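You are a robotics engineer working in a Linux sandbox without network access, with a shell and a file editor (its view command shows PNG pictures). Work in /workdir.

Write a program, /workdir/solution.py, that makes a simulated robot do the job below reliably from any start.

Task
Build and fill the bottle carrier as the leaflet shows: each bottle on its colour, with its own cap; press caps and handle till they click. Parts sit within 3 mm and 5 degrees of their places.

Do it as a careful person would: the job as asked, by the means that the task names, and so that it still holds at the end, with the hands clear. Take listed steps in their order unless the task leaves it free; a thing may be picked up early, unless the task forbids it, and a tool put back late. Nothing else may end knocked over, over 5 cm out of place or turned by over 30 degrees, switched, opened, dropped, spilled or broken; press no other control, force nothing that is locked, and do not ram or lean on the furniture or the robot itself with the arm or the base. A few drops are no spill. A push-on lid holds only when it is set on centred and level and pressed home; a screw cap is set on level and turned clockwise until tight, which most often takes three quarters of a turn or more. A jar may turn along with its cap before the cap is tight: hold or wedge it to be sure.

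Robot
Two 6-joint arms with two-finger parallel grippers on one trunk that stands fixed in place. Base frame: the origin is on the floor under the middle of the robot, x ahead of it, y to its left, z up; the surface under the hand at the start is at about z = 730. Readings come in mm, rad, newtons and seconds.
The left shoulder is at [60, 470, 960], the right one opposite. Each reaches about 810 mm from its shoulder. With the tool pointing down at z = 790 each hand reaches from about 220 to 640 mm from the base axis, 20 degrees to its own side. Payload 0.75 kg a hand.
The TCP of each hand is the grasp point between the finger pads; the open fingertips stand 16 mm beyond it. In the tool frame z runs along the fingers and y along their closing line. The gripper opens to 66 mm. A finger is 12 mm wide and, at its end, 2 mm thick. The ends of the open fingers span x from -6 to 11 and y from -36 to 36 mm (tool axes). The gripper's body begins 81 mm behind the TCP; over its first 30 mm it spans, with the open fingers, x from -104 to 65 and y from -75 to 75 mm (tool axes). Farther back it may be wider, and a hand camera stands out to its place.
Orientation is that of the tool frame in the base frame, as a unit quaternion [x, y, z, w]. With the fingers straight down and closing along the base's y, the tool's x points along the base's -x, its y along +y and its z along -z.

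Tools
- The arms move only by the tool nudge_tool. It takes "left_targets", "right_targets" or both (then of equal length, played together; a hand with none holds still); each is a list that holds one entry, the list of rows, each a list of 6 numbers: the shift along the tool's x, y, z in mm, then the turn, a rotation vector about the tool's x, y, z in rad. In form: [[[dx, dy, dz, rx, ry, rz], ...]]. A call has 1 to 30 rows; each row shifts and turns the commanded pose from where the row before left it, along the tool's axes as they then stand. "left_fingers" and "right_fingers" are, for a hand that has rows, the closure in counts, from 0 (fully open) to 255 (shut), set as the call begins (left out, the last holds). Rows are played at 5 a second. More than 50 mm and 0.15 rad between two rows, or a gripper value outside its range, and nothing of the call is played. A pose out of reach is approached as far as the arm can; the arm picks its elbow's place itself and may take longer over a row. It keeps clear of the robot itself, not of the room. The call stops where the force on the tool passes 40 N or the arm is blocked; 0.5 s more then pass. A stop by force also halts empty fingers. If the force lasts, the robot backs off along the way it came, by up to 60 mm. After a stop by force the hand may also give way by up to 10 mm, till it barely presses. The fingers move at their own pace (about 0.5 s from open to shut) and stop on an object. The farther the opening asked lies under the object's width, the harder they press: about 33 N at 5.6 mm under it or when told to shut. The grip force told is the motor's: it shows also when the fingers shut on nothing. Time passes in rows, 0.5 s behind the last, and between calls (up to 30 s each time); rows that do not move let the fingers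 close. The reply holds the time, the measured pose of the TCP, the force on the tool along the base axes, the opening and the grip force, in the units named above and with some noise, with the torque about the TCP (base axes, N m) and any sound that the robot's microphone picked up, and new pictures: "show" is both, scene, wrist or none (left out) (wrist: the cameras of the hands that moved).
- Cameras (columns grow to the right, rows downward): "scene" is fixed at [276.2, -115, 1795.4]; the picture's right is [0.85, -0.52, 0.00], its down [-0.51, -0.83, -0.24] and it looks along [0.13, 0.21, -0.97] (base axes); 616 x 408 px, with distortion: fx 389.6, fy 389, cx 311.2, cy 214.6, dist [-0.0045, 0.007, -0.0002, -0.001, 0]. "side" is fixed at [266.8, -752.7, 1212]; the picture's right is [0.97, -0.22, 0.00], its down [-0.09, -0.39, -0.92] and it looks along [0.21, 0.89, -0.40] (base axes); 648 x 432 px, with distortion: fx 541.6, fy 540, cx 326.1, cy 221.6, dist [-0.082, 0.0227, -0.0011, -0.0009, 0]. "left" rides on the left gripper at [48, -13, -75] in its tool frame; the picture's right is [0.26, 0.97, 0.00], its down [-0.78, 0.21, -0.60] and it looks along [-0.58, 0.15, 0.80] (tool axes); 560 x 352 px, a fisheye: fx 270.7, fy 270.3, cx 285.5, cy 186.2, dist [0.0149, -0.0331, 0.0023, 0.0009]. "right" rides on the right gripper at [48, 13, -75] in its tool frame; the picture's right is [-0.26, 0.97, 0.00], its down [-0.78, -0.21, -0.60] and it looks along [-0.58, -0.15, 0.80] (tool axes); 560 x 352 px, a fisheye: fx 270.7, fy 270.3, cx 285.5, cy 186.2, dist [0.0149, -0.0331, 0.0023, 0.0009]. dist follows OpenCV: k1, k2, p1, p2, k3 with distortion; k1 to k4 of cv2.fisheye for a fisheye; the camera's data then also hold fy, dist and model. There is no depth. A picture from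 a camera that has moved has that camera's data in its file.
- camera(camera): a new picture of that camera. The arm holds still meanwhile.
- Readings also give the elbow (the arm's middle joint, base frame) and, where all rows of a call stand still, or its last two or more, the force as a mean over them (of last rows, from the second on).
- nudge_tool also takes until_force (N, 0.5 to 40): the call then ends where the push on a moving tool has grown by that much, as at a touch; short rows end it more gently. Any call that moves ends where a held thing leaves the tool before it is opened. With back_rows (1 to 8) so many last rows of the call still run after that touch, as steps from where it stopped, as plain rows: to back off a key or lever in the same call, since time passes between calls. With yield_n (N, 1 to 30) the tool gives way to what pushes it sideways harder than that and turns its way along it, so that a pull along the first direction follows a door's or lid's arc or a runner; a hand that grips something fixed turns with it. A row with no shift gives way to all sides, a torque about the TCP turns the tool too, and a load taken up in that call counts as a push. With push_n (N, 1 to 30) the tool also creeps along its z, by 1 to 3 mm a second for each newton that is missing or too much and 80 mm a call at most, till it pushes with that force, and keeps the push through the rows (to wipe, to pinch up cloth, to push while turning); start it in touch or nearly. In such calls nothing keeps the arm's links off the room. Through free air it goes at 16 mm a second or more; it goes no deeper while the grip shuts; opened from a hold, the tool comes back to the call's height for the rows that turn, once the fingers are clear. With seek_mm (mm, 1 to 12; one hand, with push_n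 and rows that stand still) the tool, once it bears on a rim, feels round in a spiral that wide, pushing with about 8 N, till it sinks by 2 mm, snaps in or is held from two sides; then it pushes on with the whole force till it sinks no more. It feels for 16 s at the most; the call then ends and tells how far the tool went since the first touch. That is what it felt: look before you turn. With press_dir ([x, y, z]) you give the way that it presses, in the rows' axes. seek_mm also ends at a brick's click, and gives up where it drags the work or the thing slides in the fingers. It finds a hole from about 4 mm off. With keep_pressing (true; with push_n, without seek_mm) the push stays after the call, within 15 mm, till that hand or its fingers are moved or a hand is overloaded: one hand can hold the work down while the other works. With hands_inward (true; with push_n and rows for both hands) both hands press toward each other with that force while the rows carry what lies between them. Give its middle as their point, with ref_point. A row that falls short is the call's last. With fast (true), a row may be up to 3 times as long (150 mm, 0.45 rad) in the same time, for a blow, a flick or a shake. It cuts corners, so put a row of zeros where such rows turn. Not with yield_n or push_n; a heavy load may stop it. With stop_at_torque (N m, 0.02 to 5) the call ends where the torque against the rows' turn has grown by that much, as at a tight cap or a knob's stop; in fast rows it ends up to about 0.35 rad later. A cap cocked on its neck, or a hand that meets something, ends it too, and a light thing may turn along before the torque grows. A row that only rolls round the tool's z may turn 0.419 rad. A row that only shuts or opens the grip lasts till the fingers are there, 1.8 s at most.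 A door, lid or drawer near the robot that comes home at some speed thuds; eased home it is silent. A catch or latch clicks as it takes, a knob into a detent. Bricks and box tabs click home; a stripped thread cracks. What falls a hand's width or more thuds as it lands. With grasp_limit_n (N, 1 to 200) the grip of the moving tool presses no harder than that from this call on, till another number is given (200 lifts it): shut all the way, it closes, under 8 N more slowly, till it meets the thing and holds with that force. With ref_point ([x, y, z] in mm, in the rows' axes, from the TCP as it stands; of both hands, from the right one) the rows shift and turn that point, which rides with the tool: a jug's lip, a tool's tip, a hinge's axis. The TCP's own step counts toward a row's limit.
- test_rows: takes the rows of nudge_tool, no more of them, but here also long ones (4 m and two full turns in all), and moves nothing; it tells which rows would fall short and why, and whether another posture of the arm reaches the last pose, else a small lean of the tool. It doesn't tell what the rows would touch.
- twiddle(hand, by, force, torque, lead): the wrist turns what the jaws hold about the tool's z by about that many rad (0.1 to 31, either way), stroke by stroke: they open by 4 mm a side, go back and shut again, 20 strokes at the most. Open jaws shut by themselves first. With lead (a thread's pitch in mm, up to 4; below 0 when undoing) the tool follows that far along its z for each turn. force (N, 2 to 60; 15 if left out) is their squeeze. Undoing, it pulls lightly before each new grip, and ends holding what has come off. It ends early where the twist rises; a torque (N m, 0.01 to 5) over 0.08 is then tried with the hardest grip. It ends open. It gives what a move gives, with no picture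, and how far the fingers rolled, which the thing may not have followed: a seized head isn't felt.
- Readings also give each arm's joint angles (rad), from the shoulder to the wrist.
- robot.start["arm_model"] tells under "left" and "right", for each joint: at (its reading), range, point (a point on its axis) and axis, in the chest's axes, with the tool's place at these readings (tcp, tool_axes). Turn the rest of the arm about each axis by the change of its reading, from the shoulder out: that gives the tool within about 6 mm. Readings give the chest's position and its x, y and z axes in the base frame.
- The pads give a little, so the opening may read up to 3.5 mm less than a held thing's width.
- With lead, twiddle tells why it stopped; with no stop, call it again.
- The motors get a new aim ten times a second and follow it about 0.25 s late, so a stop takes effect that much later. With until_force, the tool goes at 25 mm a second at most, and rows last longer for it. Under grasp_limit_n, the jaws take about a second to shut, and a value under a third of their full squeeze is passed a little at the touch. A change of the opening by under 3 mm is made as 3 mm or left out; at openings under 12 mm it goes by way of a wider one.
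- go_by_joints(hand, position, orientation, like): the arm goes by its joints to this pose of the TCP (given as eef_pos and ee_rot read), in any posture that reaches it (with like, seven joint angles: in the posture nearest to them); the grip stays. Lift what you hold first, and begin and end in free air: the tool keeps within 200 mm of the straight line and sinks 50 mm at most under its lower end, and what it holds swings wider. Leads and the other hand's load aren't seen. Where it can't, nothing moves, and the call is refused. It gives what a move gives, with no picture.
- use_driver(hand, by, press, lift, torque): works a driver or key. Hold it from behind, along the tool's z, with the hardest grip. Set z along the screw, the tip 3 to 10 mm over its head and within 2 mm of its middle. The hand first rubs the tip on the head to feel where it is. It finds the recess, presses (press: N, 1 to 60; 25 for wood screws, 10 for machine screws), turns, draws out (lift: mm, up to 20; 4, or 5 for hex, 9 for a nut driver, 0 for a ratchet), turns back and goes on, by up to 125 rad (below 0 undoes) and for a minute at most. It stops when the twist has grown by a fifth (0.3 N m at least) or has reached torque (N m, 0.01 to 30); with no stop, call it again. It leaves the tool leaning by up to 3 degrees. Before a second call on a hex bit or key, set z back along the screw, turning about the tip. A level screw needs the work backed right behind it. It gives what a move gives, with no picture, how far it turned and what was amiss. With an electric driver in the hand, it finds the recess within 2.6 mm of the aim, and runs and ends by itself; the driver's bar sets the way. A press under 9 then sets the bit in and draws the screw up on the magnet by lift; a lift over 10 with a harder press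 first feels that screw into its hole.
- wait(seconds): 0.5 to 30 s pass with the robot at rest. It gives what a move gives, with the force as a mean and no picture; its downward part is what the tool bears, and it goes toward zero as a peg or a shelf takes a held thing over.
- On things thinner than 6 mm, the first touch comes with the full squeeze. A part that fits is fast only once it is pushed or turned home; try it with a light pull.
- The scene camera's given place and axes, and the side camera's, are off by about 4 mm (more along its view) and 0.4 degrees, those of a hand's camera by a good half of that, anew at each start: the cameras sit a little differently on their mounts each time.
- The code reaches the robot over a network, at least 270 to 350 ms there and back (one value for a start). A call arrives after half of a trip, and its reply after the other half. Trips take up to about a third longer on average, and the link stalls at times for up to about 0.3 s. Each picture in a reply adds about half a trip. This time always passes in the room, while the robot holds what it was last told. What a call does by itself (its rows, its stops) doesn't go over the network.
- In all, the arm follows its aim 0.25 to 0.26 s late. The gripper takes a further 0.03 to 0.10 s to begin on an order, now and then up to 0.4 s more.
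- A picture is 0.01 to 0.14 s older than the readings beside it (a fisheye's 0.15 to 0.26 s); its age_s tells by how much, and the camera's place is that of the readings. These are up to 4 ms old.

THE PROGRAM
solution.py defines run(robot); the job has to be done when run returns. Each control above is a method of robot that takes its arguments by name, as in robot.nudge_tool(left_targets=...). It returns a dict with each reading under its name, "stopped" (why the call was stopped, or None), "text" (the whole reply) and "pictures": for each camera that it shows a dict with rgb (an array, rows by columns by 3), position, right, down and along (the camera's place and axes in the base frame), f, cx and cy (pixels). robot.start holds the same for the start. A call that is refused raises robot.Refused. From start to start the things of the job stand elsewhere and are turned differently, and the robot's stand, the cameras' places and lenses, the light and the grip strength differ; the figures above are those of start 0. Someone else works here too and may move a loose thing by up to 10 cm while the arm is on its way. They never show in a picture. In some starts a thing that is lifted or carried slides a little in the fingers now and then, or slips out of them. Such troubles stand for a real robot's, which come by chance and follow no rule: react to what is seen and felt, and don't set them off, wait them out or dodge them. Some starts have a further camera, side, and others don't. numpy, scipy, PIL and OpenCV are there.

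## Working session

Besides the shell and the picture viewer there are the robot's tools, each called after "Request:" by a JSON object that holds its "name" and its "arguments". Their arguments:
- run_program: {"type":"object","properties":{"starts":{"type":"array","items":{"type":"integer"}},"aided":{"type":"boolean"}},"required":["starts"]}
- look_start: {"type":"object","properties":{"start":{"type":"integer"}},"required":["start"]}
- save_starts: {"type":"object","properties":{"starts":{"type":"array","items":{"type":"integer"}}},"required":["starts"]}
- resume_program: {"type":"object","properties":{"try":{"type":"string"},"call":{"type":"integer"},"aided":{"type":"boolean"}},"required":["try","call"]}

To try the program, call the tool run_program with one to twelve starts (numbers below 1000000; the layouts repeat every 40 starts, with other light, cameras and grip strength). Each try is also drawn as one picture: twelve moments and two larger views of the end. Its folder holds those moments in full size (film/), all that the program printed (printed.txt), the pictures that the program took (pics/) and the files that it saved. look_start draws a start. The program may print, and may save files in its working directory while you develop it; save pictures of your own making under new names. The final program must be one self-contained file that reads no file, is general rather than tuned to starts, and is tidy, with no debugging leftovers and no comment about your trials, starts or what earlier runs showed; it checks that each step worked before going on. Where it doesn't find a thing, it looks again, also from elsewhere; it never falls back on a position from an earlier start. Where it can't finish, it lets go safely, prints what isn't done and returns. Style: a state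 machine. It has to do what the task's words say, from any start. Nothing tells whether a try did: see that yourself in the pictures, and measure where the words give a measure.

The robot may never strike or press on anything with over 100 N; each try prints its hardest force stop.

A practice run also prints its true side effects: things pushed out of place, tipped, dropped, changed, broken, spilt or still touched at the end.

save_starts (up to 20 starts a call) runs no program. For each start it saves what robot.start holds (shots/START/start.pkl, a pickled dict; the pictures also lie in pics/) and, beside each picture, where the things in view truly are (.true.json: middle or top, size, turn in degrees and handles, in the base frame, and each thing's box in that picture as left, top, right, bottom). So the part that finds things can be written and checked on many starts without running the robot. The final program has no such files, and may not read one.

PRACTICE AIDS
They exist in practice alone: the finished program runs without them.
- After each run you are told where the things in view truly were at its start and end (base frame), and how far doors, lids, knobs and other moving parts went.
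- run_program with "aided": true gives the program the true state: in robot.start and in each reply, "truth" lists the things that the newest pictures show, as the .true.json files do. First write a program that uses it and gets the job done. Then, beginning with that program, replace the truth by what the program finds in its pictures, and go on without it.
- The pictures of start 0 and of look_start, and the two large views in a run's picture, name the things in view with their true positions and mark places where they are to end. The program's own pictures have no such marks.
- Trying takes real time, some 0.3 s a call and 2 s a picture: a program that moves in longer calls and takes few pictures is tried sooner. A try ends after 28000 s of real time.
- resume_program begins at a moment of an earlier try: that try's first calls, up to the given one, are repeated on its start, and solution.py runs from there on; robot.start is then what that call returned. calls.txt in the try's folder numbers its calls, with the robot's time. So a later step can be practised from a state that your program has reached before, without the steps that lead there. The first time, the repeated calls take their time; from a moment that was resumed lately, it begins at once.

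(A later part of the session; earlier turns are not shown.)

```bash
cd /workdir; wc -l src/*.py; cat src/a_geometry.py src/b_shapes.py
```

```text
  112 src/a_geometry.py
  292 src/b_shapes.py
  358 src/c_belief.py
  390 src/d_arm.py
  241 src/e_parts.py
  616 src/f_job.py
 2009 total
"""Builds and fills the bottle carrier with two arms.

The arms' readings are a few degrees off, so one Kalman filter holds the joint offsets, the camera mounts and the
poses of all things, and every picture refines it by fitting the things' edges. A state machine draws the carrier to
where both arms reach it and then takes the parts through the leaflet's steps, checking each before it goes on.
Lengths are in mm, angles in degrees unless they are joint angles, and poses are 4 x 4 matrices.
"""
import re
from contextlib import contextmanager
from functools import lru_cache
from itertools import pairwise, product

import cv2
import numpy as np
from scipy.spatial import ConvexHull
from scipy.spatial.transform import Rotation

TABLE = 730.0
COLOURS = ("red", "orange", "yellow", "green", "blue", "purple")
HUES = {"red": (0, 10), "orange": (26, 9), "yellow": (54, 10), "green": (138, 28), "blue": (216, 14),
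        "purple": (265, 16), "wood": (31, 12)}
inv = np.linalg.inv
norm = np.linalg.norm


# ---------------------------------------------------------------------------------------------------- poses

def shift(x=0.0, y=0.0, z=0.0):
    pose = np.eye(4)
    pose[:3, 3] = x, y, z
    return pose


def turn(axis, degrees):
    i, j = {"x": (1, 2), "y": (2, 0), "z": (0, 1)}[axis]
    pose = np.eye(4)
    pose[i, i] = pose[j, j] = np.cos(np.radians(degrees))
    pose[j, i] = np.sin(np.radians(degrees))
    pose[i, j] = -pose[j, i]
    return pose


def screw(step):
    """The pose of a shift and a rotation vector."""
    pose = shift(*step[:3])
    pose[:3, :3] = cv2.Rodrigues(np.array(step[3:], float))[0]
    return pose


def unscrew(pose):
    return np.r_[pose[:3, 3], Rotation.from_matrix(pose[:3, :3]).as_rotvec()]


def apply(pose, points):
    return np.asarray(points, float) @ pose[:3, :3].T + pose[:3, 3]


def adjoint(pose):
    """Takes a small motion in the pose's own axes to the same motion in its parent's."""
    out = np.zeros((6, 6))
    out[:3, :3] = out[3:, 3:] = pose[:3, :3]
    out[:3, 3:] = np.cross(pose[:3, 3], pose[:3, :3].T).T
    return out


def unit(vectors):
    return vectors / (norm(vectors, axis=-1, keepdims=True) + 1e-12)


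def wrap(degrees):
    return (degrees + 180) % 360 - 180


def heading(vector):
    return np.degrees(np.arctan2(vector[1], vector[0]))


def slant(pose):
    """How far the pose's z axis leans from straight up."""
    return np.degrees(np.arccos(np.clip(pose[2, 2], -1, 1)))


def gap(a, b):
    """The distance and the angle between two poses."""
    step = unscrew(inv(a) @ b)
    return norm(step[:3]), np.degrees(norm(step[3:]))


def between(a, b, step):
    """Poses on the straight way from a to b."""
    distance, angle = gap(a, b)
    count = int(max(distance / step, angle / min(7.5, step / 2))) + 1
    return [a @ screw(unscrew(inv(a) @ b) * (i + 1) / count) for i in range(count)]


def spread(xy=0.0, z=0.0, tilt=0.0, yaw=0.0):
    return np.array([xy, xy, z, *np.radians([tilt, tilt, yaw])])


def pointing(point, yaw, tilt=0.0):
    """The tool at a point with its fingers down, leaning so that they point towards the heading yaw."""
    return shift(*point) @ turn("z", yaw) @ turn("y", 180 - tilt)


def fingertips(point, yaw, tilt=0.0, beyond=0.0):
    """Like pointing, with the middle of the fingertips at the point or so far beyond it."""
    return pointing(point, yaw, tilt) @ shift(-2.5, 0, beyond - 16.9)


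def upright(pose, height):
    """The pose stood upright at a height."""
    return shift(*pose[:2, 3], height) @ turn("z", heading(pose[:3, 0]))


# ---------------------------------------------------------------------------------------------------- shapes

def circle(centre, radius, count):
    angles = (np.arange(count) + 0.5) * 2 * np.pi / count
    return np.asarray(centre, float) + radius * np.c_[np.cos(angles), np.sin(angles), 0 * angles]


def along(a, b, step, trim=1.5):
    """Points on a line, as fractions of it."""
    length = norm(np.subtract(b, a))
    count = max(2, round(length / step))
    trim = min(trim / length, 0.25)
    return trim + (np.arange(count)[:, None] + 0.5) / count * (1 - 2 * trim)


class Shape:
    """What a thing shows in a picture (edges, outlines of round parts, colours) and the convex solids it fills."""

    def __init__(self, colour=None):
        self.colour = colour
        self.edges = np.zeros((0, 9))
        self.tubes = np.zeros((0, 8))
        self.planes = np.zeros((0, 4))
        self.starts = []
        self.skin = np.zeros((0, 3))
        self.patches = []
        self.sketch = np.zeros((0, 6))

    def line(self, a, b, step=5.0):
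        run = np.subtract(b, a, dtype=float)
        points = a + along(a, b, step) * run
        self.edges = np.r_[self.edges, np.c_[points, np.tile(unit(run), (len(points), 1)), 0 * points]]

    def loop(self, corners, step=5.0):
        for a, b in zip(corners, np.roll(corners, 1, 0)):
            self.line(a, b, step)

    def ring(self, centre, radius, count=24, rounded=False):
        """A circular edge. A rounded one shows only where it is the outline."""
        points = circle(centre, radius, count)
        outward = (points - centre) / radius
        self.edges = np.r_[self.edges, np.c_[points, np.cross([0, 0, 1], outward), rounded * outward]]

    def tube(self, a, b, radius_a, radius_b, step=5.0):
        run = np.subtract(b, a, dtype=float)
        t = along(a, b, step, 0.5)
        rows = np.c_[a + t * run, np.tile(unit(run), (len(t), 1)), radius_a + t * (radius_b - radius_a),
                     0 * t + (radius_b - radius_a) / norm(run)]
        self.tubes = np.r_[self.tubes, rows]

    def solid(self, corners):
        corners = np.asarray(corners, float)
        hull = ConvexHull(corners)
        self.starts.append(len(self.planes))
        self.planes = np.r_[self.planes, np.unique(hull.equations.round(4), axis=0)]
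        pairs = {tuple(sorted(pair)) for face in hull.simplices for pair in zip(face, np.roll(face, 1))}
        skin = [corners]
        for a, b in corners[np.array(sorted(pairs))]:
            skin.append(np.linspace(a, b, min(int(norm(b - a) / 14), 20) + 2)[1:-1])
        skin = np.vstack(skin)
        self.skin = np.r_[self.skin, skin[np.unique(np.round(skin / 4), axis=0, return_index=True)[1]]]

    def box(self, low, high):
        self.solid(list(product(*zip(low, high))))

    def barrel(self, x, y, profile):
        self.solid(np.vstack([circle((x, y, z), radius, 12) for z, radius in profile]))

    def patch(self, colour, points, weight):
        """Points that show the colour, or with a negative weight points that should not."""
        self.patches.append((colour, np.asarray(points, float), weight))

    def trace(self, corners, step):
        """A rough outline, by which a thing without a colour of its own is searched for."""
        for a, b in pairwise(np.asarray(corners, float)):
            points = a + along(a, b, step) * (b - a)
            self.sketch = np.r_[self.sketch, np.c_[points, np.tile(unit(b - a), (len(points), 1))]]

    def outline(self, eye):
        """Points on the edges as seen from the eye, and the edges' directions there."""
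        centre, axis, radius, slope = self.tubes[:, :3], self.tubes[:, 3:6], self.tubes[:, 6:7], self.tubes[:, 7:]
        rise = ((eye - centre) * axis).sum(1, keepdims=True)
        toward = eye - centre - rise * axis
        cosine = (radius + slope * rise) / (norm(toward, axis=1, keepdims=True) + 1e-9)
        seen = abs(cosine[:, 0]) < 0.9
        sideways = np.cross(axis, unit(toward)) * np.sqrt(np.maximum(1 - cosine ** 2, 0))
        sights = eye - self.edges[:, :3]
        edges = self.edges[(sights * self.edges[:, 6:]).sum(1) * sights[:, 2] <= 0]
        points, directions = [edges[:, :3]], [edges[:, 3:6]]
        for side in (-1, 1):
            outward = cosine * unit(toward) + side * sideways
            points.append((centre + radius * outward)[seen])
            directions.append(unit(axis + slope * outward)[seen])
        return np.vstack(points), np.vstack(directions)

    def hides(self, eye, points, margin):
        """Which points lie behind the solids, grown by the margin."""
        at_eye = self.planes[:, :3] @ eye + self.planes[:, 3] - margin
        change = (points - eye) @ self.planes[:, :3].T + 1e-9
        crossing = -at_eye / change
        enter = np.maximum.reduceat(np.where(change < 0, crossing, 0), self.starts, axis=1)
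        leave = np.minimum.reduceat(np.where(change > 0, crossing, 1), self.starts, axis=1)
        return ((enter < np.minimum(leave, 1)) & (enter > 0)).any(1)

    def bounds(self):
        middle = (self.skin.min(0) + self.skin.max(0)) / 2
        return middle, norm(self.skin - middle, axis=1).max()

    def distance(self, points):
        """A lower bound of each point's distance from the solids."""
        heights = points @ self.planes[:, :3].T + self.planes[:, 3]
        return np.maximum.reduceat(heights, self.starts, axis=-1).min(-1)


def rectangle(x, y, z):
    return np.array([(x[0], y[0], z), (x[1], y[0], z), (x[1], y[1], z), (x[0], y[1], z)], float)


def field(x, y, z, count):
    return [(a, b, z) for a in np.linspace(*x, count[0]) for b in np.linspace(*y, count[1])]


FLOOR, WALL_TOP, WALL_X, WALL_Y, WALL = 7.2, 49.7, 94.0, 64.0, 7.6
DOTS = {colour: (64.0 * (i % 3 - 1), 33.0 if i < 3 else -33.0) for i, colour in enumerate(COLOURS)}
SOCKET_X = 110.5


def carrier_shape():
    """The origin is under the middle of the dots, x is the long way and the plate's holder is at -y."""
    shape = Shape()
    x, y = WALL_X + WALL, WALL_Y + WALL
    for z in (FLOOR, WALL_TOP):
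        shape.loop(rectangle((-WALL_X, WALL_X), (-WALL_Y, WALL_Y), z), 6)
    for z in (0, WALL_TOP):
        shape.loop(rectangle((-x, x), (-y, y), z), 6)
    for corner in rectangle((-x, x), (-y, y), 0):
        shape.line(corner, corner + [0, 0, WALL_TOP])
    for colour, dot in DOTS.items():
        shape.ring((*dot, FLOOR), 16.9)
        shape.patch(colour, circle((*dot, FLOOR), 9, 5), 1 / 6)
        shape.patch(colour, circle((*dot, FLOOR), 25, 6), -1 / 9)
    shape.patch("wood", field((-32, 32), (-33, 33), FLOOR, (2, 3)), 0.2)
    shape.box((-x, -y, 0), (x, y, FLOOR))
    shape.box((-28, -81, 7), (28, -y, 37))
    for side in (-1, 1):
        shape.box((-x, side * WALL_Y, 0), (x, side * y, WALL_TOP))
        shape.box((side * WALL_X, -y, 0), (side * x, y, WALL_TOP))
        shape.ring((side * SOCKET_X, 0, 50), 9, 16)
        shape.barrel(side * SOCKET_X, 0, [(15, 9), (50, 9)])
    return shape


def board_shape(length, thickness, height, slots=(), slot_span=(0, 0)):
    """The origin is the middle of the lower edge."""
    shape = Shape()
    x, y = (-length / 2, length / 2), (-thickness / 2, thickness / 2)
    for z in (0, height):
        shape.loop(rectangle(x, y, z), 4)
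    for corner in rectangle(x, y, 0):
        shape.line(corner, corner + [0, 0, height], 3)
    for slot in slots:
        shape.edges = shape.edges[(abs(shape.edges[:, 0] - slot) > 7) | (abs(shape.edges[:, 2] - slot_span[0]) > 30)]
        for side, face in product((-3, 3), y):
            shape.line((slot + side, face, slot_span[0]), (slot + side, face, slot_span[1]), 4)
    shape.box((x[0], y[0], 0), (x[1], y[1], height))
    shape.trace(rectangle(x, (0, height), 0)[[0, 1, 2, 3, 0]][:, [0, 2, 1]], (length + height) / 12)
    return shape


def plate_shape():
    """Both faces show a dot below the name."""
    shape = board_shape(50, 4, 58)
    for face in (-2, 2):
        shape.loop(circle((0, 22.2, face), 8.7, 10)[:, [0, 2, 1]])
    shape.patch("orange", circle((0, 22.2, 0), 4, 4)[:, [0, 2, 1]], 0.6)
    shape.patch("orange", circle((0, 22.2, 0), 17, 6)[:, [0, 2, 1]], -0.6)
    return shape


BOTTLE = ((0, 25.0), (78, 25.05), (83, 24.0), (88, 21.4), (96, 16.4))
NECK_RADIUS, BOTTLE_TOP = 13.5, 106.0


def bottle_shape(colour):
    shape = Shape(colour)
    for (low, low_radius), (high, high_radius) in pairwise(BOTTLE):
        shape.tube((0, 0, low), (0, 0, high), low_radius, high_radius, 4)
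    shape.tube((0, 0, 97), (0, 0, BOTTLE_TOP - 2), NECK_RADIUS, NECK_RADIUS, 2.5)
    shape.ring((0, 0, 0), 25, 32)
    shape.ring((0, 0, BOTTLE[-1][0]), BOTTLE[-1][1], 16)
    shape.ring((0, 0, BOTTLE_TOP), 12.4, 24, rounded=True)
    shape.ring((0, 0, BOTTLE_TOP), 11, 28)
    shape.barrel(0, 0, BOTTLE)
    shape.barrel(0, 0, [(95, NECK_RADIUS), (BOTTLE_TOP - 2, NECK_RADIUS), (BOTTLE_TOP - 0.2, 12.4)])
    inside = [circle((0, 0, z), radius, 6) for z, radius in ((25, 18), (50, 18), (78, 18), (98, 10))]
    shape.patch(colour, np.vstack(inside), 1)
    shape.patch(colour, np.r_[circle((0, 0, 115), 45, 8), circle((0, 0, -5), 45, 8)], -0.8)
    return shape


CAP_RADIUS, CAP_TOP = 17.3, 15.5


def cap_shape(colour):
    shape = Shape(colour)
    shape.ring((0, 0, CAP_TOP - 0.1), 16.7, 40, rounded=True)
    shape.ring((0, 0, 0), CAP_RADIUS - 0.2, 32)
    shape.tube((0, 0, 0), (0, 0, CAP_TOP - 1), CAP_RADIUS, CAP_RADIUS, 3)
    shape.barrel(0, 0, [(0, CAP_RADIUS), (CAP_TOP - 2, CAP_RADIUS), (CAP_TOP - 0.1, 16.7)])
    shape.patch(colour, np.r_[circle((0, 0, CAP_TOP), 12, 8), circle((0, 0, 5), 12, 8)], 1)
    shape.patch(colour, circle((0, 0, 8), 30, 12), -1)
    return shape


HANDLE_HEIGHT = 148.0


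def handle_shape():
    """The origin is midway between the ends of the legs."""
    shape = Shape()
    rod, bend, grip = 3.7, 27.0, 9.4
    arc = np.radians(np.linspace(0, 90, 5))
    for side in (-1, 1):
        knee = np.c_[side * (SOCKET_X - bend + bend * np.cos(arc)), 0 * arc, HANDLE_HEIGHT - bend + bend * np.sin(arc)]
        for a, b in pairwise([(side * SOCKET_X, 0, 0), *knee, (side * 50, 0, HANDLE_HEIGHT)]):
            shape.tube(a, b, rod, rod)
            shape.solid([np.add(end, corner) for end in (a, b) for corner in np.r_[np.eye(3), -np.eye(3)] * rod])
    shape.tube((-46, 0, HANDLE_HEIGHT), (46, 0, HANDLE_HEIGHT), grip, grip, 4)
    shape.solid([(x, u, HANDLE_HEIGHT + v) for x in (-50, 50) for u, v, _ in circle((0, 0, 0), grip, 8)])
    shape.patch("wood", field((-40, 40), (0, 0), HANDLE_HEIGHT, (7, 1)), 0.3)
    half = np.array([(SOCKET_X, 0, 0), (SOCKET_X, 0, HANDLE_HEIGHT - 16), (SOCKET_X - 16, 0, HANDLE_HEIGHT)])
    shape.trace(np.r_[half, half[::-1] * [-1, 1, 1]], 22)
    return shape


TRAY_FLOOR, TRAY_RIM = 6.0, 13.8


def tray_shape(x, y, colour=None):
    shape = Shape(colour)
    shape.loop(rectangle(x, y, TRAY_RIM), 6)
    corner_gap = norm(shape.edges[:, None, :3] - rectangle(x, y, TRAY_RIM), axis=2).min(1)
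    shape.edges = shape.edges[corner_gap > 12]
    shape.box((x[0] + 3, y[0] + 3, 0), (x[1] - 3, y[1] - 3, TRAY_FLOOR - 2.5))
    for end, inward in ((0, 4), (1, -4)):
        shape.box((x[end], y[0], 4), (x[end] + inward, y[1], TRAY_RIM))
        shape.box((x[0], y[end], 4), (x[1], y[end] + inward, TRAY_RIM))
    return shape


def kit_shape():
    """The blue tray. The origin is under the middle of the long divider."""
    shape = tray_shape((-128.5, 128.5), (-144, 82.5), "blue")
    shape.patch("blue", field((-115, 115), (-132, 70), TRAY_FLOOR, (7, 7)), 1)
    shape.patch("blue", np.r_[field((-145, 145), (-135, 75), TRAY_FLOOR, (2, 6)),
                              field((-120, 120), (-160, 100), TRAY_FLOOR, (6, 2))], -1)
    for side in (-1, 1):
        shape.barrel(side * SOCKET_X, 54.5, [(5, 9), (31, 9)])
    return shape


def room_shape():
    """The table, the robot's own stand and the leaflet that leans beyond the work."""
    shape = Shape()
    shape.box((-500, -1000, TABLE - 300), (1000, 1000, TABLE - 2.5))
    shape.box((-500, -700, TABLE - 1), (178, 700, 833))
    shape.solid([(x, y, z) for y in (-700, 700) for x, z in ((712, TABLE), (1000, TABLE), (860, TABLE + 300))])
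    shape.skin = shape.skin[:1]
    return shape


@lru_cache(maxsize=None)
def gripper_shape(width):
    """The hand in the tool frame, with the finger edges that its own camera sees."""
    shape = Shape()
    for side in (-1, 1):
        def finger(x, y, z):
            return x, side * (width / 2 + y), z
        shape.line(finger(-2.6, 0.15, 15), finger(-19.6, 4.95, -31), 3)
        shape.line(finger(7.8, 3.75, 15), finger(14, 17.25, -16), 3)
        shape.line(finger(-1.6, 0.15, 16.9), finger(6.8, 0.15, 16.9), 1.5)
        shape.tube(finger(19.25, 17, -48.15), finger(19.25, 25, -48.15), 7.4, 7.4, 2)
        sections = ((16.9, -2, 7.4, 0, 2.5), (-33, -20.4, 17.3, 5.2, 24.5), (-72, -30, 17, 7, 27))
        shape.solid([finger(x, y, z) for z, x0, x1, y0, y1 in sections for x in (x0, x1) for y in (y0, y1)])
        shape.solid([finger(19.25 + u, y, -48.15 + v) for u, v, _ in circle((0, 0, 0), 7.4, 8) for y in (6, 27)])
    shape.box((-22, -76, -97), (22, 76, -72))
    shape.box((-118, -26, -136), (-40, 26, -92))
    shape.box((-40, -35, -215), (35, 35, -97))
    shape.box((22, -24, -90), (63, 24, -68))
    return shape
```

```bash
cd /workdir; cat src/c_belief.py
```

```text
# ---------------------------------------------------------------------------------------------------- belief

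class Body:
    """A rigid thing, placed relative to its parent. It owns six entries of the belief."""

    def __init__(self, belief, name, shape=None, parent=None, local=None, doubt=None):
        self.belief, self.name, self.shape, self.parent = belief, name, shape, parent
        self.local = local
        self.span = belief.add(self, spread() if doubt is None else doubt)

    @property
    def known(self):
        return self.local is not None and (self.parent is None or self.parent.known)

    def pose(self):
        return self.parent.pose() @ self.local if self.parent else self.local

    def rides(self, other):
        return self.parent is not None and (self.parent is other or self.parent.rides(other))

    def load(self):
        """The body and all that rides on it."""
        return [body for body in self.belief.solids() if body is self or body.rides(self)]

    def middle(self):
        return apply(self.pose(), self.shape.bounds()[0])

    def pieces(self):
        """The bodies whose edges together tell where this one is."""
        return [self]

    def motions(self):
        """The small motion of the body in the base frame for each entry of the belief."""
        out = self.parent.motions() if self.parent else np.zeros((6, len(self.belief.cov)))
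        out[:, self.span] += adjoint(self.pose())
        return out

    def corrected(self, step):
        return self.local @ screw(step)

    def loosen(self, doubt, axes=None):
        """Allows that the body has moved a little, along and about the given axes or level ones at its origin."""
        pose = self.pose()
        lever = adjoint(inv(pose) @ (shift(*pose[:3, 3]) if axes is None else axes)) * doubt
        self.belief.cov[self.span, self.span] += lever @ lever.T

    def reset(self, parent, local, doubt):
        """Forgets what was known of the body's place."""
        self.parent, self.local = parent, local
        self.belief.cov[self.span] = self.belief.cov[:, self.span] = 0
        self.loosen(doubt)

    def attach(self, parent):
        """Leaves the body where it is, to move with another parent from now on."""
        pose, motions = self.pose(), self.motions()
        self.parent, self.local = parent, inv(parent.pose()) @ pose if parent else pose
        change = np.eye(len(self.belief.cov))
        change[self.span] = adjoint(inv(pose)) @ (motions - parent.motions() if parent else motions)
        self.belief.cov = change @ self.belief.cov @ change.T


class View:
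    """A picture, made ready for finding edges and colours in it."""

    def __init__(self, picture, camera):
        self.lens, self.camera = picture, camera
        rgb = picture["rgb"].astype(np.float32)
        self.image = cv2.GaussianBlur(rgb * (190 / np.percentile(rgb.max(2), 85)), (0, 0), 0.6)
        self.hsv = cv2.cvtColor(self.image, cv2.COLOR_RGB2HSV)
        dx, dy = cv2.Sobel(self.image, -1, 1, 0) / 8, cv2.Sobel(self.image, -1, 0, 1) / 8
        xx, xy, yy = (dx * dx).sum(2), (dx * dy).sum(2), (dy * dy).sum(2)
        self.grain = np.dstack([xx - yy, 2 * xy]) / (xx + yy + 60)[..., None]
        self.maps = {}

    def project(self, points):
        """Pixels of points given in the camera's own axes."""
        x, y, z = np.moveaxis(points, -1, 0)
        k = self.lens["dist"]
        if self.lens["model"] == "fisheye":
            radius = np.hypot(x, y) + 1e-9
            angle = np.minimum(np.arctan2(radius, z), 1.45)
            scale = angle * np.polyval([*k[3::-1], 1], angle ** 2) / radius
            u, v = x * scale, y * scale
        else:
            x, y = np.clip([x, y] / np.maximum(z, 1), -1.5, 1.5)
            square = x * x + y * y
            scale = np.polyval([k[4], k[1], k[0], 1], square)
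            u = x * scale + 2 * k[2] * x * y + k[3] * (square + 2 * x * x)
            v = y * scale + 2 * k[3] * x * y + k[2] * (square + 2 * y * y)
        return np.stack([self.lens["f"] * u + self.lens["cx"], self.lens["fy"] * v + self.lens["cy"]], -1)

    def pixels(self, points):
        return self.project(apply(inv(self.camera.pose()), points))

    def slopes(self, points):
        """How the points' pixels move with a small motion in the base frame: n x 2 x 6."""
        moved = self.pixels(points[:, None] + np.r_[np.zeros((1, 3)), 0.05 * np.eye(3)])
        slope = (moved[:, 1:] - moved[:, :1]).swapaxes(1, 2) / 0.05
        return np.concatenate([slope, np.cross(points[:, None], slope)], 2)

    def inside(self, pixels):
        height, width = self.image.shape[:2]
        framed = ((pixels > 3) & (pixels < [width - 4, height - 4])).all(-1)
        if self.lens["model"] == "fisheye":
            framed &= norm(pixels - [self.lens["cx"], self.lens["cy"]], axis=-1) < self.lens["f"]
        return framed

    def colour(self, name):
        """The saturation of the pixels that have this hue."""
        if name not in self.maps:
            hue, width = HUES[name]
            match = np.exp(-0.5 * (wrap(self.hsv[..., 0] - hue) / width) ** 2)
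            self.maps[name] = match * self.hsv[..., 1] * np.clip(self.hsv[..., 2] / 25 - 1, 0, 1)
        return self.maps[name]

    def directions(self, blur):
        """Edges as vectors of twice their normal's angle, smeared so wide."""
        if blur not in self.maps:
            self.maps[blur] = cv2.GaussianBlur(self.grain, (0, 0), blur) * np.hypot(1, blur / 1.5)
        return self.maps[blur]

    def nearest_edges(self, pixels, normals, reach):
        """For each pixel the offset along its normal of the best edge within reach, and that edge's strength."""
        offsets = np.arange(-reach - 1, reach + 1.01, 0.5)
        across = pixels[:, None] + offsets[:, None] * normals[:, None]
        tangents = normals[:, None, ::-1] * [1, -1]
        profile = sum(sample(self.image, across + side * tangents, cv2.INTER_CUBIC) for side in (-1.5, 0, 1.5)) / 3
        strength = norm(profile[:, 2:] - profile[:, :-2], axis=2)
        before, here, after = strength[:, :-2], strength[:, 1:-1], strength[:, 2:]
        offsets = offsets[2:-2]
        merit = np.where((here >= before) & (here > after), np.sqrt(here) * np.exp(-(offsets / reach) ** 2), 0)
        best = np.arange(len(pixels)), merit.argmax(1)
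        fraction = 0.25 * (before - after)[best] / np.minimum((before - 2 * here + after)[best], -1e-6)
        return offsets[best[1]] + np.clip(fraction, -0.5, 0.5), np.where(merit[best] > 0, here[best], 0)


def sample(image, pixels, method=cv2.INTER_LINEAR):
    return cv2.remap(image, pixels.astype(np.float32), None, method)


class Sighting:
    """The edges and colour patches of one body that one view should show."""

    def __init__(self, view, body):
        self.view, self.body = view, body
        pose, eye = body.pose(), view.camera.pose()[:3, 3]
        points, directions = body.shape.outline(apply(inv(pose), eye))
        shown = body.belief.visible(view, apply(pose, points), body)
        pixels = view.pixels(apply(pose, points))
        tangents = view.pixels(apply(pose, points + directions)) - pixels
        shown &= norm(tangents, axis=1) > 0.3 * view.lens["f"] / norm(apply(pose, points) - eye, axis=1)
        self.points, self.normals = points[shown], unit(tangents[shown])[:, ::-1] * [1, -1]
        self.patches = []
        for colour, points, weight in body.shape.patches:
            shown = body.belief.visible(view, apply(pose, points), body, solid=False)
            if shown.any():
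                self.patches.append((colour, points[shown], weight / len(points)))

    def motions(self):
        return self.body.motions() - self.view.camera.motions()

    def pixels(self, points, motions=None):
        """Where the points show, also after each of some small motions."""
        points = apply(self.body.pose(), points)
        pixels = self.view.pixels(points)
        if motions is None:
            return pixels
        return pixels + (motions @ self.view.slopes(points).reshape(-1, 6).T).reshape(len(motions), -1, 2)

    def merit(self, motions, blur):
        """How well the picture agrees with the body after each of the small motions."""
        x, y = self.normals.T
        found = sample(self.view.directions(blur), self.pixels(self.points, motions))
        total = (found * np.c_[x * x - y * y, 2 * x * y]).sum(2).mean(1)
        for colour, points, weight in self.patches:
            total += weight * sample(self.view.colour(colour), self.pixels(points, motions)).sum(1)
        return total

    def hue(self):
        """How well the picture shows the colour that the body is known by."""
        for colour, points, weight in self.patches:
            if colour == self.body.shape.colour and weight > 0:
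                return sample(self.view.colour(colour), self.pixels(points)[None]).mean()
        return 1.0


class Belief:
    """All bodies and the joint covariance of the errors in their poses."""

    def __init__(self):
        self.bodies = []
        self.cov = np.zeros((0, 0))
        self.random = np.random.default_rng(0)

    def add(self, body, doubt):
        span = slice(len(self.cov), len(self.cov) + 6)
        self.bodies.append(body)
        self.cov = np.pad(self.cov, (0, 6))
        self.cov[span, span] = np.diag(np.square(doubt))
        return span

    def solids(self, skip=()):
        return [body for body in self.bodies if body.shape and body.known and body not in skip]

    def visible(self, view, points, owner, solid=True):
        """Which points of a body the view shows, clear of the outlines of other bodies."""
        shown = view.inside(view.pixels(points))
        eye = view.camera.pose()[:3, 3]
        for body in self.solids(() if solid else (owner,)):
            if shown.any():
                back = inv(body.pose())
                margin = -0.4 if body is owner else 1.2
                shown[shown] = ~body.shape.hides(apply(back, eye), apply(back, points[shown]), margin)
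        return shown

    def exposure(self, body, view):
        """The share of the body that is in the picture with nothing else before it."""
        core = 0.7 * body.shape.skin + 0.3 * body.shape.skin.mean(0)
        return self.visible(view, apply(body.pose(), core), body, solid=False).mean()

    def save(self):
        return self.cov.copy(), [(body.parent, body.local) for body in self.bodies]

    def restore(self, saved):
        self.cov = saved[0].copy()
        for body, (parent, local) in zip(self.bodies, saved[1]):
            body.parent, body.local = parent, local

    def correct(self, step):
        for body in self.bodies:
            if body.known:
                body.local = body.corrected(step[body.span])

    def likeliest(self, sightings):
        """Draws errors from the belief and narrows them down to the one that best explains the pictures."""
        motions = np.vstack([sighting.motions() for sighting in sightings])
        scale = np.tile([1, 1, 1, 200, 200, 200], len(sightings))[:, None]
        variances, axes = np.linalg.eigh((scale * motions) @ self.cov @ (scale * motions).T)
        keep = variances > 1e-3
        basis = self.cov @ (scale * motions).T @ axes[:, keep] / np.sqrt(variances[keep])
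        draws = self.random.standard_normal((1500, keep.sum()))
        shares = np.sqrt([len(sighting.points) for sighting in sightings])
        for _ in range(7):
            moves = np.split(draws @ (motions @ basis).T, len(sightings), 1)
            width = max(np.median(norm(s.pixels(s.points[::5], m[:50]).std(0), axis=1))
                        for s, m in zip(sightings, moves))
            blur = 6.0 if width > 16 else 3.5 if width > 7 else 2.0 if width > 3 else 1.0
            merit = np.average([s.merit(m, blur) for s, m in zip(sightings, moves)], 0, shares)
            elite = draws[np.argsort(0.004 * (draws ** 2).sum(1) - merit)[:25]]
            if width < 1.5:
                break
            noise = self.random.standard_normal((500, len(elite))) @ (elite - elite.mean(0)) / len(elite) ** 0.5
            draws = np.r_[elite, elite[self.random.integers(10, size=500)] + 0.6 * noise]
        return basis @ elite[:5].mean(0)

    def observe(self, body, views, least=0.45):
        """Fits the body to the pictures. Returns the share of its edges that matched; a poor fit changes nothing."""
        def sight():
            return [s for s in (Sighting(*pair) for pair in product(views, body.pieces())) if len(s.points) >= 12]

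        saved, sightings = self.save(), sight()
        if not sightings:
            return None
        total = self.likeliest(sightings)
        self.correct(total)
        for reach in (4.0, 3.0, 2.0, 1.5):
            if reach > 2:
                sightings = sight() or sightings
            matches = []
            for s in sightings:
                pixels = s.pixels(s.points)
                offsets, strength = s.view.nearest_edges(pixels, s.normals, reach)
                matches.append((pixels + offsets[:, None] * s.normals, np.clip(strength / 8 - 0.3, 0, 1)))
            for _ in range(2):
                information, pull, hits = 0, 0, []
                for s, (targets, trust) in zip(sightings, matches):
                    points = apply(s.body.pose(), s.points)
                    pixels = s.view.pixels(points)
                    misses = ((targets - pixels) * s.normals).sum(1)
                    rows = (s.view.slopes(points) * s.normals[..., None]).sum(1)
                    noise = 0.4 ** 2 + 0.25 ** 2 * (rows[:, :3] ** 2).sum(1)
                    weights = trust / (1 + (3 * misses / reach) ** 2) / noise * min(1, 40 / len(points))
                    bias = np.c_[0.2 * s.normals, 0.003 * ((pixels - pixels.mean(0)) * s.normals).sum(1)]
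                    terms = np.c_[rows, misses]
                    shared = bias.T * weights @ terms
                    sums = terms.T * weights @ terms - shared.T @ inv(bias.T * weights @ bias + np.eye(3)) @ shared
                    motions = s.motions()
                    information = information + motions.T @ sums[:6, :6] @ motions
                    pull = pull + motions.T @ sums[:6, 6]
                    hits.append((abs(misses) < 0.9) & (trust > 0.15))
                cov = np.linalg.solve(np.eye(len(total)) + self.cov @ information, self.cov)
                step = cov @ (pull + information @ total) - total
                self.correct(step)
                total += step
        self.cov = (cov + cov.T) / 2
        quality = np.concatenate(hits).mean() * min(1, max(s.hue() for s in sightings) / 0.25)
        if quality < least:
            self.restore(saved)
        return quality

    def candidates(self, body, view, poses, count):
        """The few of many poses at which the picture's colours and edges suit the body best."""
        def placed(points, poses):
            return np.einsum("kij,nj->kni", poses[:, :3, :3], points) + poses[:, None, :3, 3]

        def suits(poses):
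            total = sum(weight * sample(smooth[colour], view.pixels(placed(points, poses))).mean(1)
                        for colour, points, weight in shape.patches)
            if len(shape.sketch):
                pixels = view.pixels(placed(shape.sketch[:, :3], poses))
                ahead = view.pixels(placed(shape.sketch[:, :3] + shape.sketch[:, 3:], poses))
                x, y = np.moveaxis(unit(ahead - pixels), -1, 0)
                agreement = (sample(view.directions(3.5), pixels) * np.dstack([y * y - x * x, -2 * x * y])).sum(2)
                total = total + np.clip(agreement, -0.1, 0.6).mean(1)
            return total

        def in_sight(poses):
            return poses[self.visible(view, placed(shape.bounds()[0][None], poses)[:, 0], body, solid=False)]

        shape = body.shape
        smooth = {colour: cv2.GaussianBlur(view.colour(colour), (0, 0), 2) for colour, _, _ in shape.patches}
        blocks = [block for first in range(0, len(poses), 8000) if len(block := in_sight(poses[first:first + 8000]))]
        if not blocks:
            return []
        poses, merit = np.concatenate(blocks), np.concatenate([suits(block) for block in blocks])
        poses, merit, found = poses[merit > merit.max() / 3], merit[merit > merit.max() / 3], []
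        marks = placed(np.r_[shape.skin[:: len(shape.skin) // 4], [(0, 0, 30)]], poses)
        while len(found) < count and merit.max(initial=0) > 0.1:
            found.append(poses[merit.argmax()])
            merit[norm(marks - marks[merit.argmax()], axis=2).max(1) < 30] = 0
        return found

    def discover(self, body, view, pose, doubt):
        """Puts the body where a picture roughly shows it, which ties its errors to those of that camera."""
        body.reset(None, pose, spread())
        body.loosen(doubt, shift(*body.middle()))
        rows = view.slopes(apply(pose, body.shape.skin)).reshape(-1, 6) @ (body.motions() - view.camera.motions())
        information = rows.T @ rows / len(rows) * 6 / 5.0 ** 2
        self.cov = np.linalg.solve(np.eye(len(self.cov)) + self.cov @ information, self.cov)

    def distance(self, points, skip=()):
        """How far each point is from the nearest body."""
        return np.min([body.shape.distance(apply(inv(body.pose()), points)) for body in self.solids(skip)], 0)

    def clearance(self, movers, poses, skip=()):
        """The least distance from the other bodies of shapes that ride on a frame, for each pose of that frame."""
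        least = np.full(len(poses), 60.0)
        for shape, offset in movers:
            middle, radius = shape.bounds()
            for body in self.solids(skip):
                relative = inv(body.pose()) @ np.asarray(poses) @ offset
                near = body.shape.distance(relative[:, :3] @ np.r_[middle, 1]) < radius + least
                for i in np.flatnonzero(near):
                    least[i] = min(least[i], body.shape.distance(apply(relative[i], shape.skin)).min(),
                                   shape.distance(apply(inv(relative[i]), body.shape.skin)).min())
        return least
```

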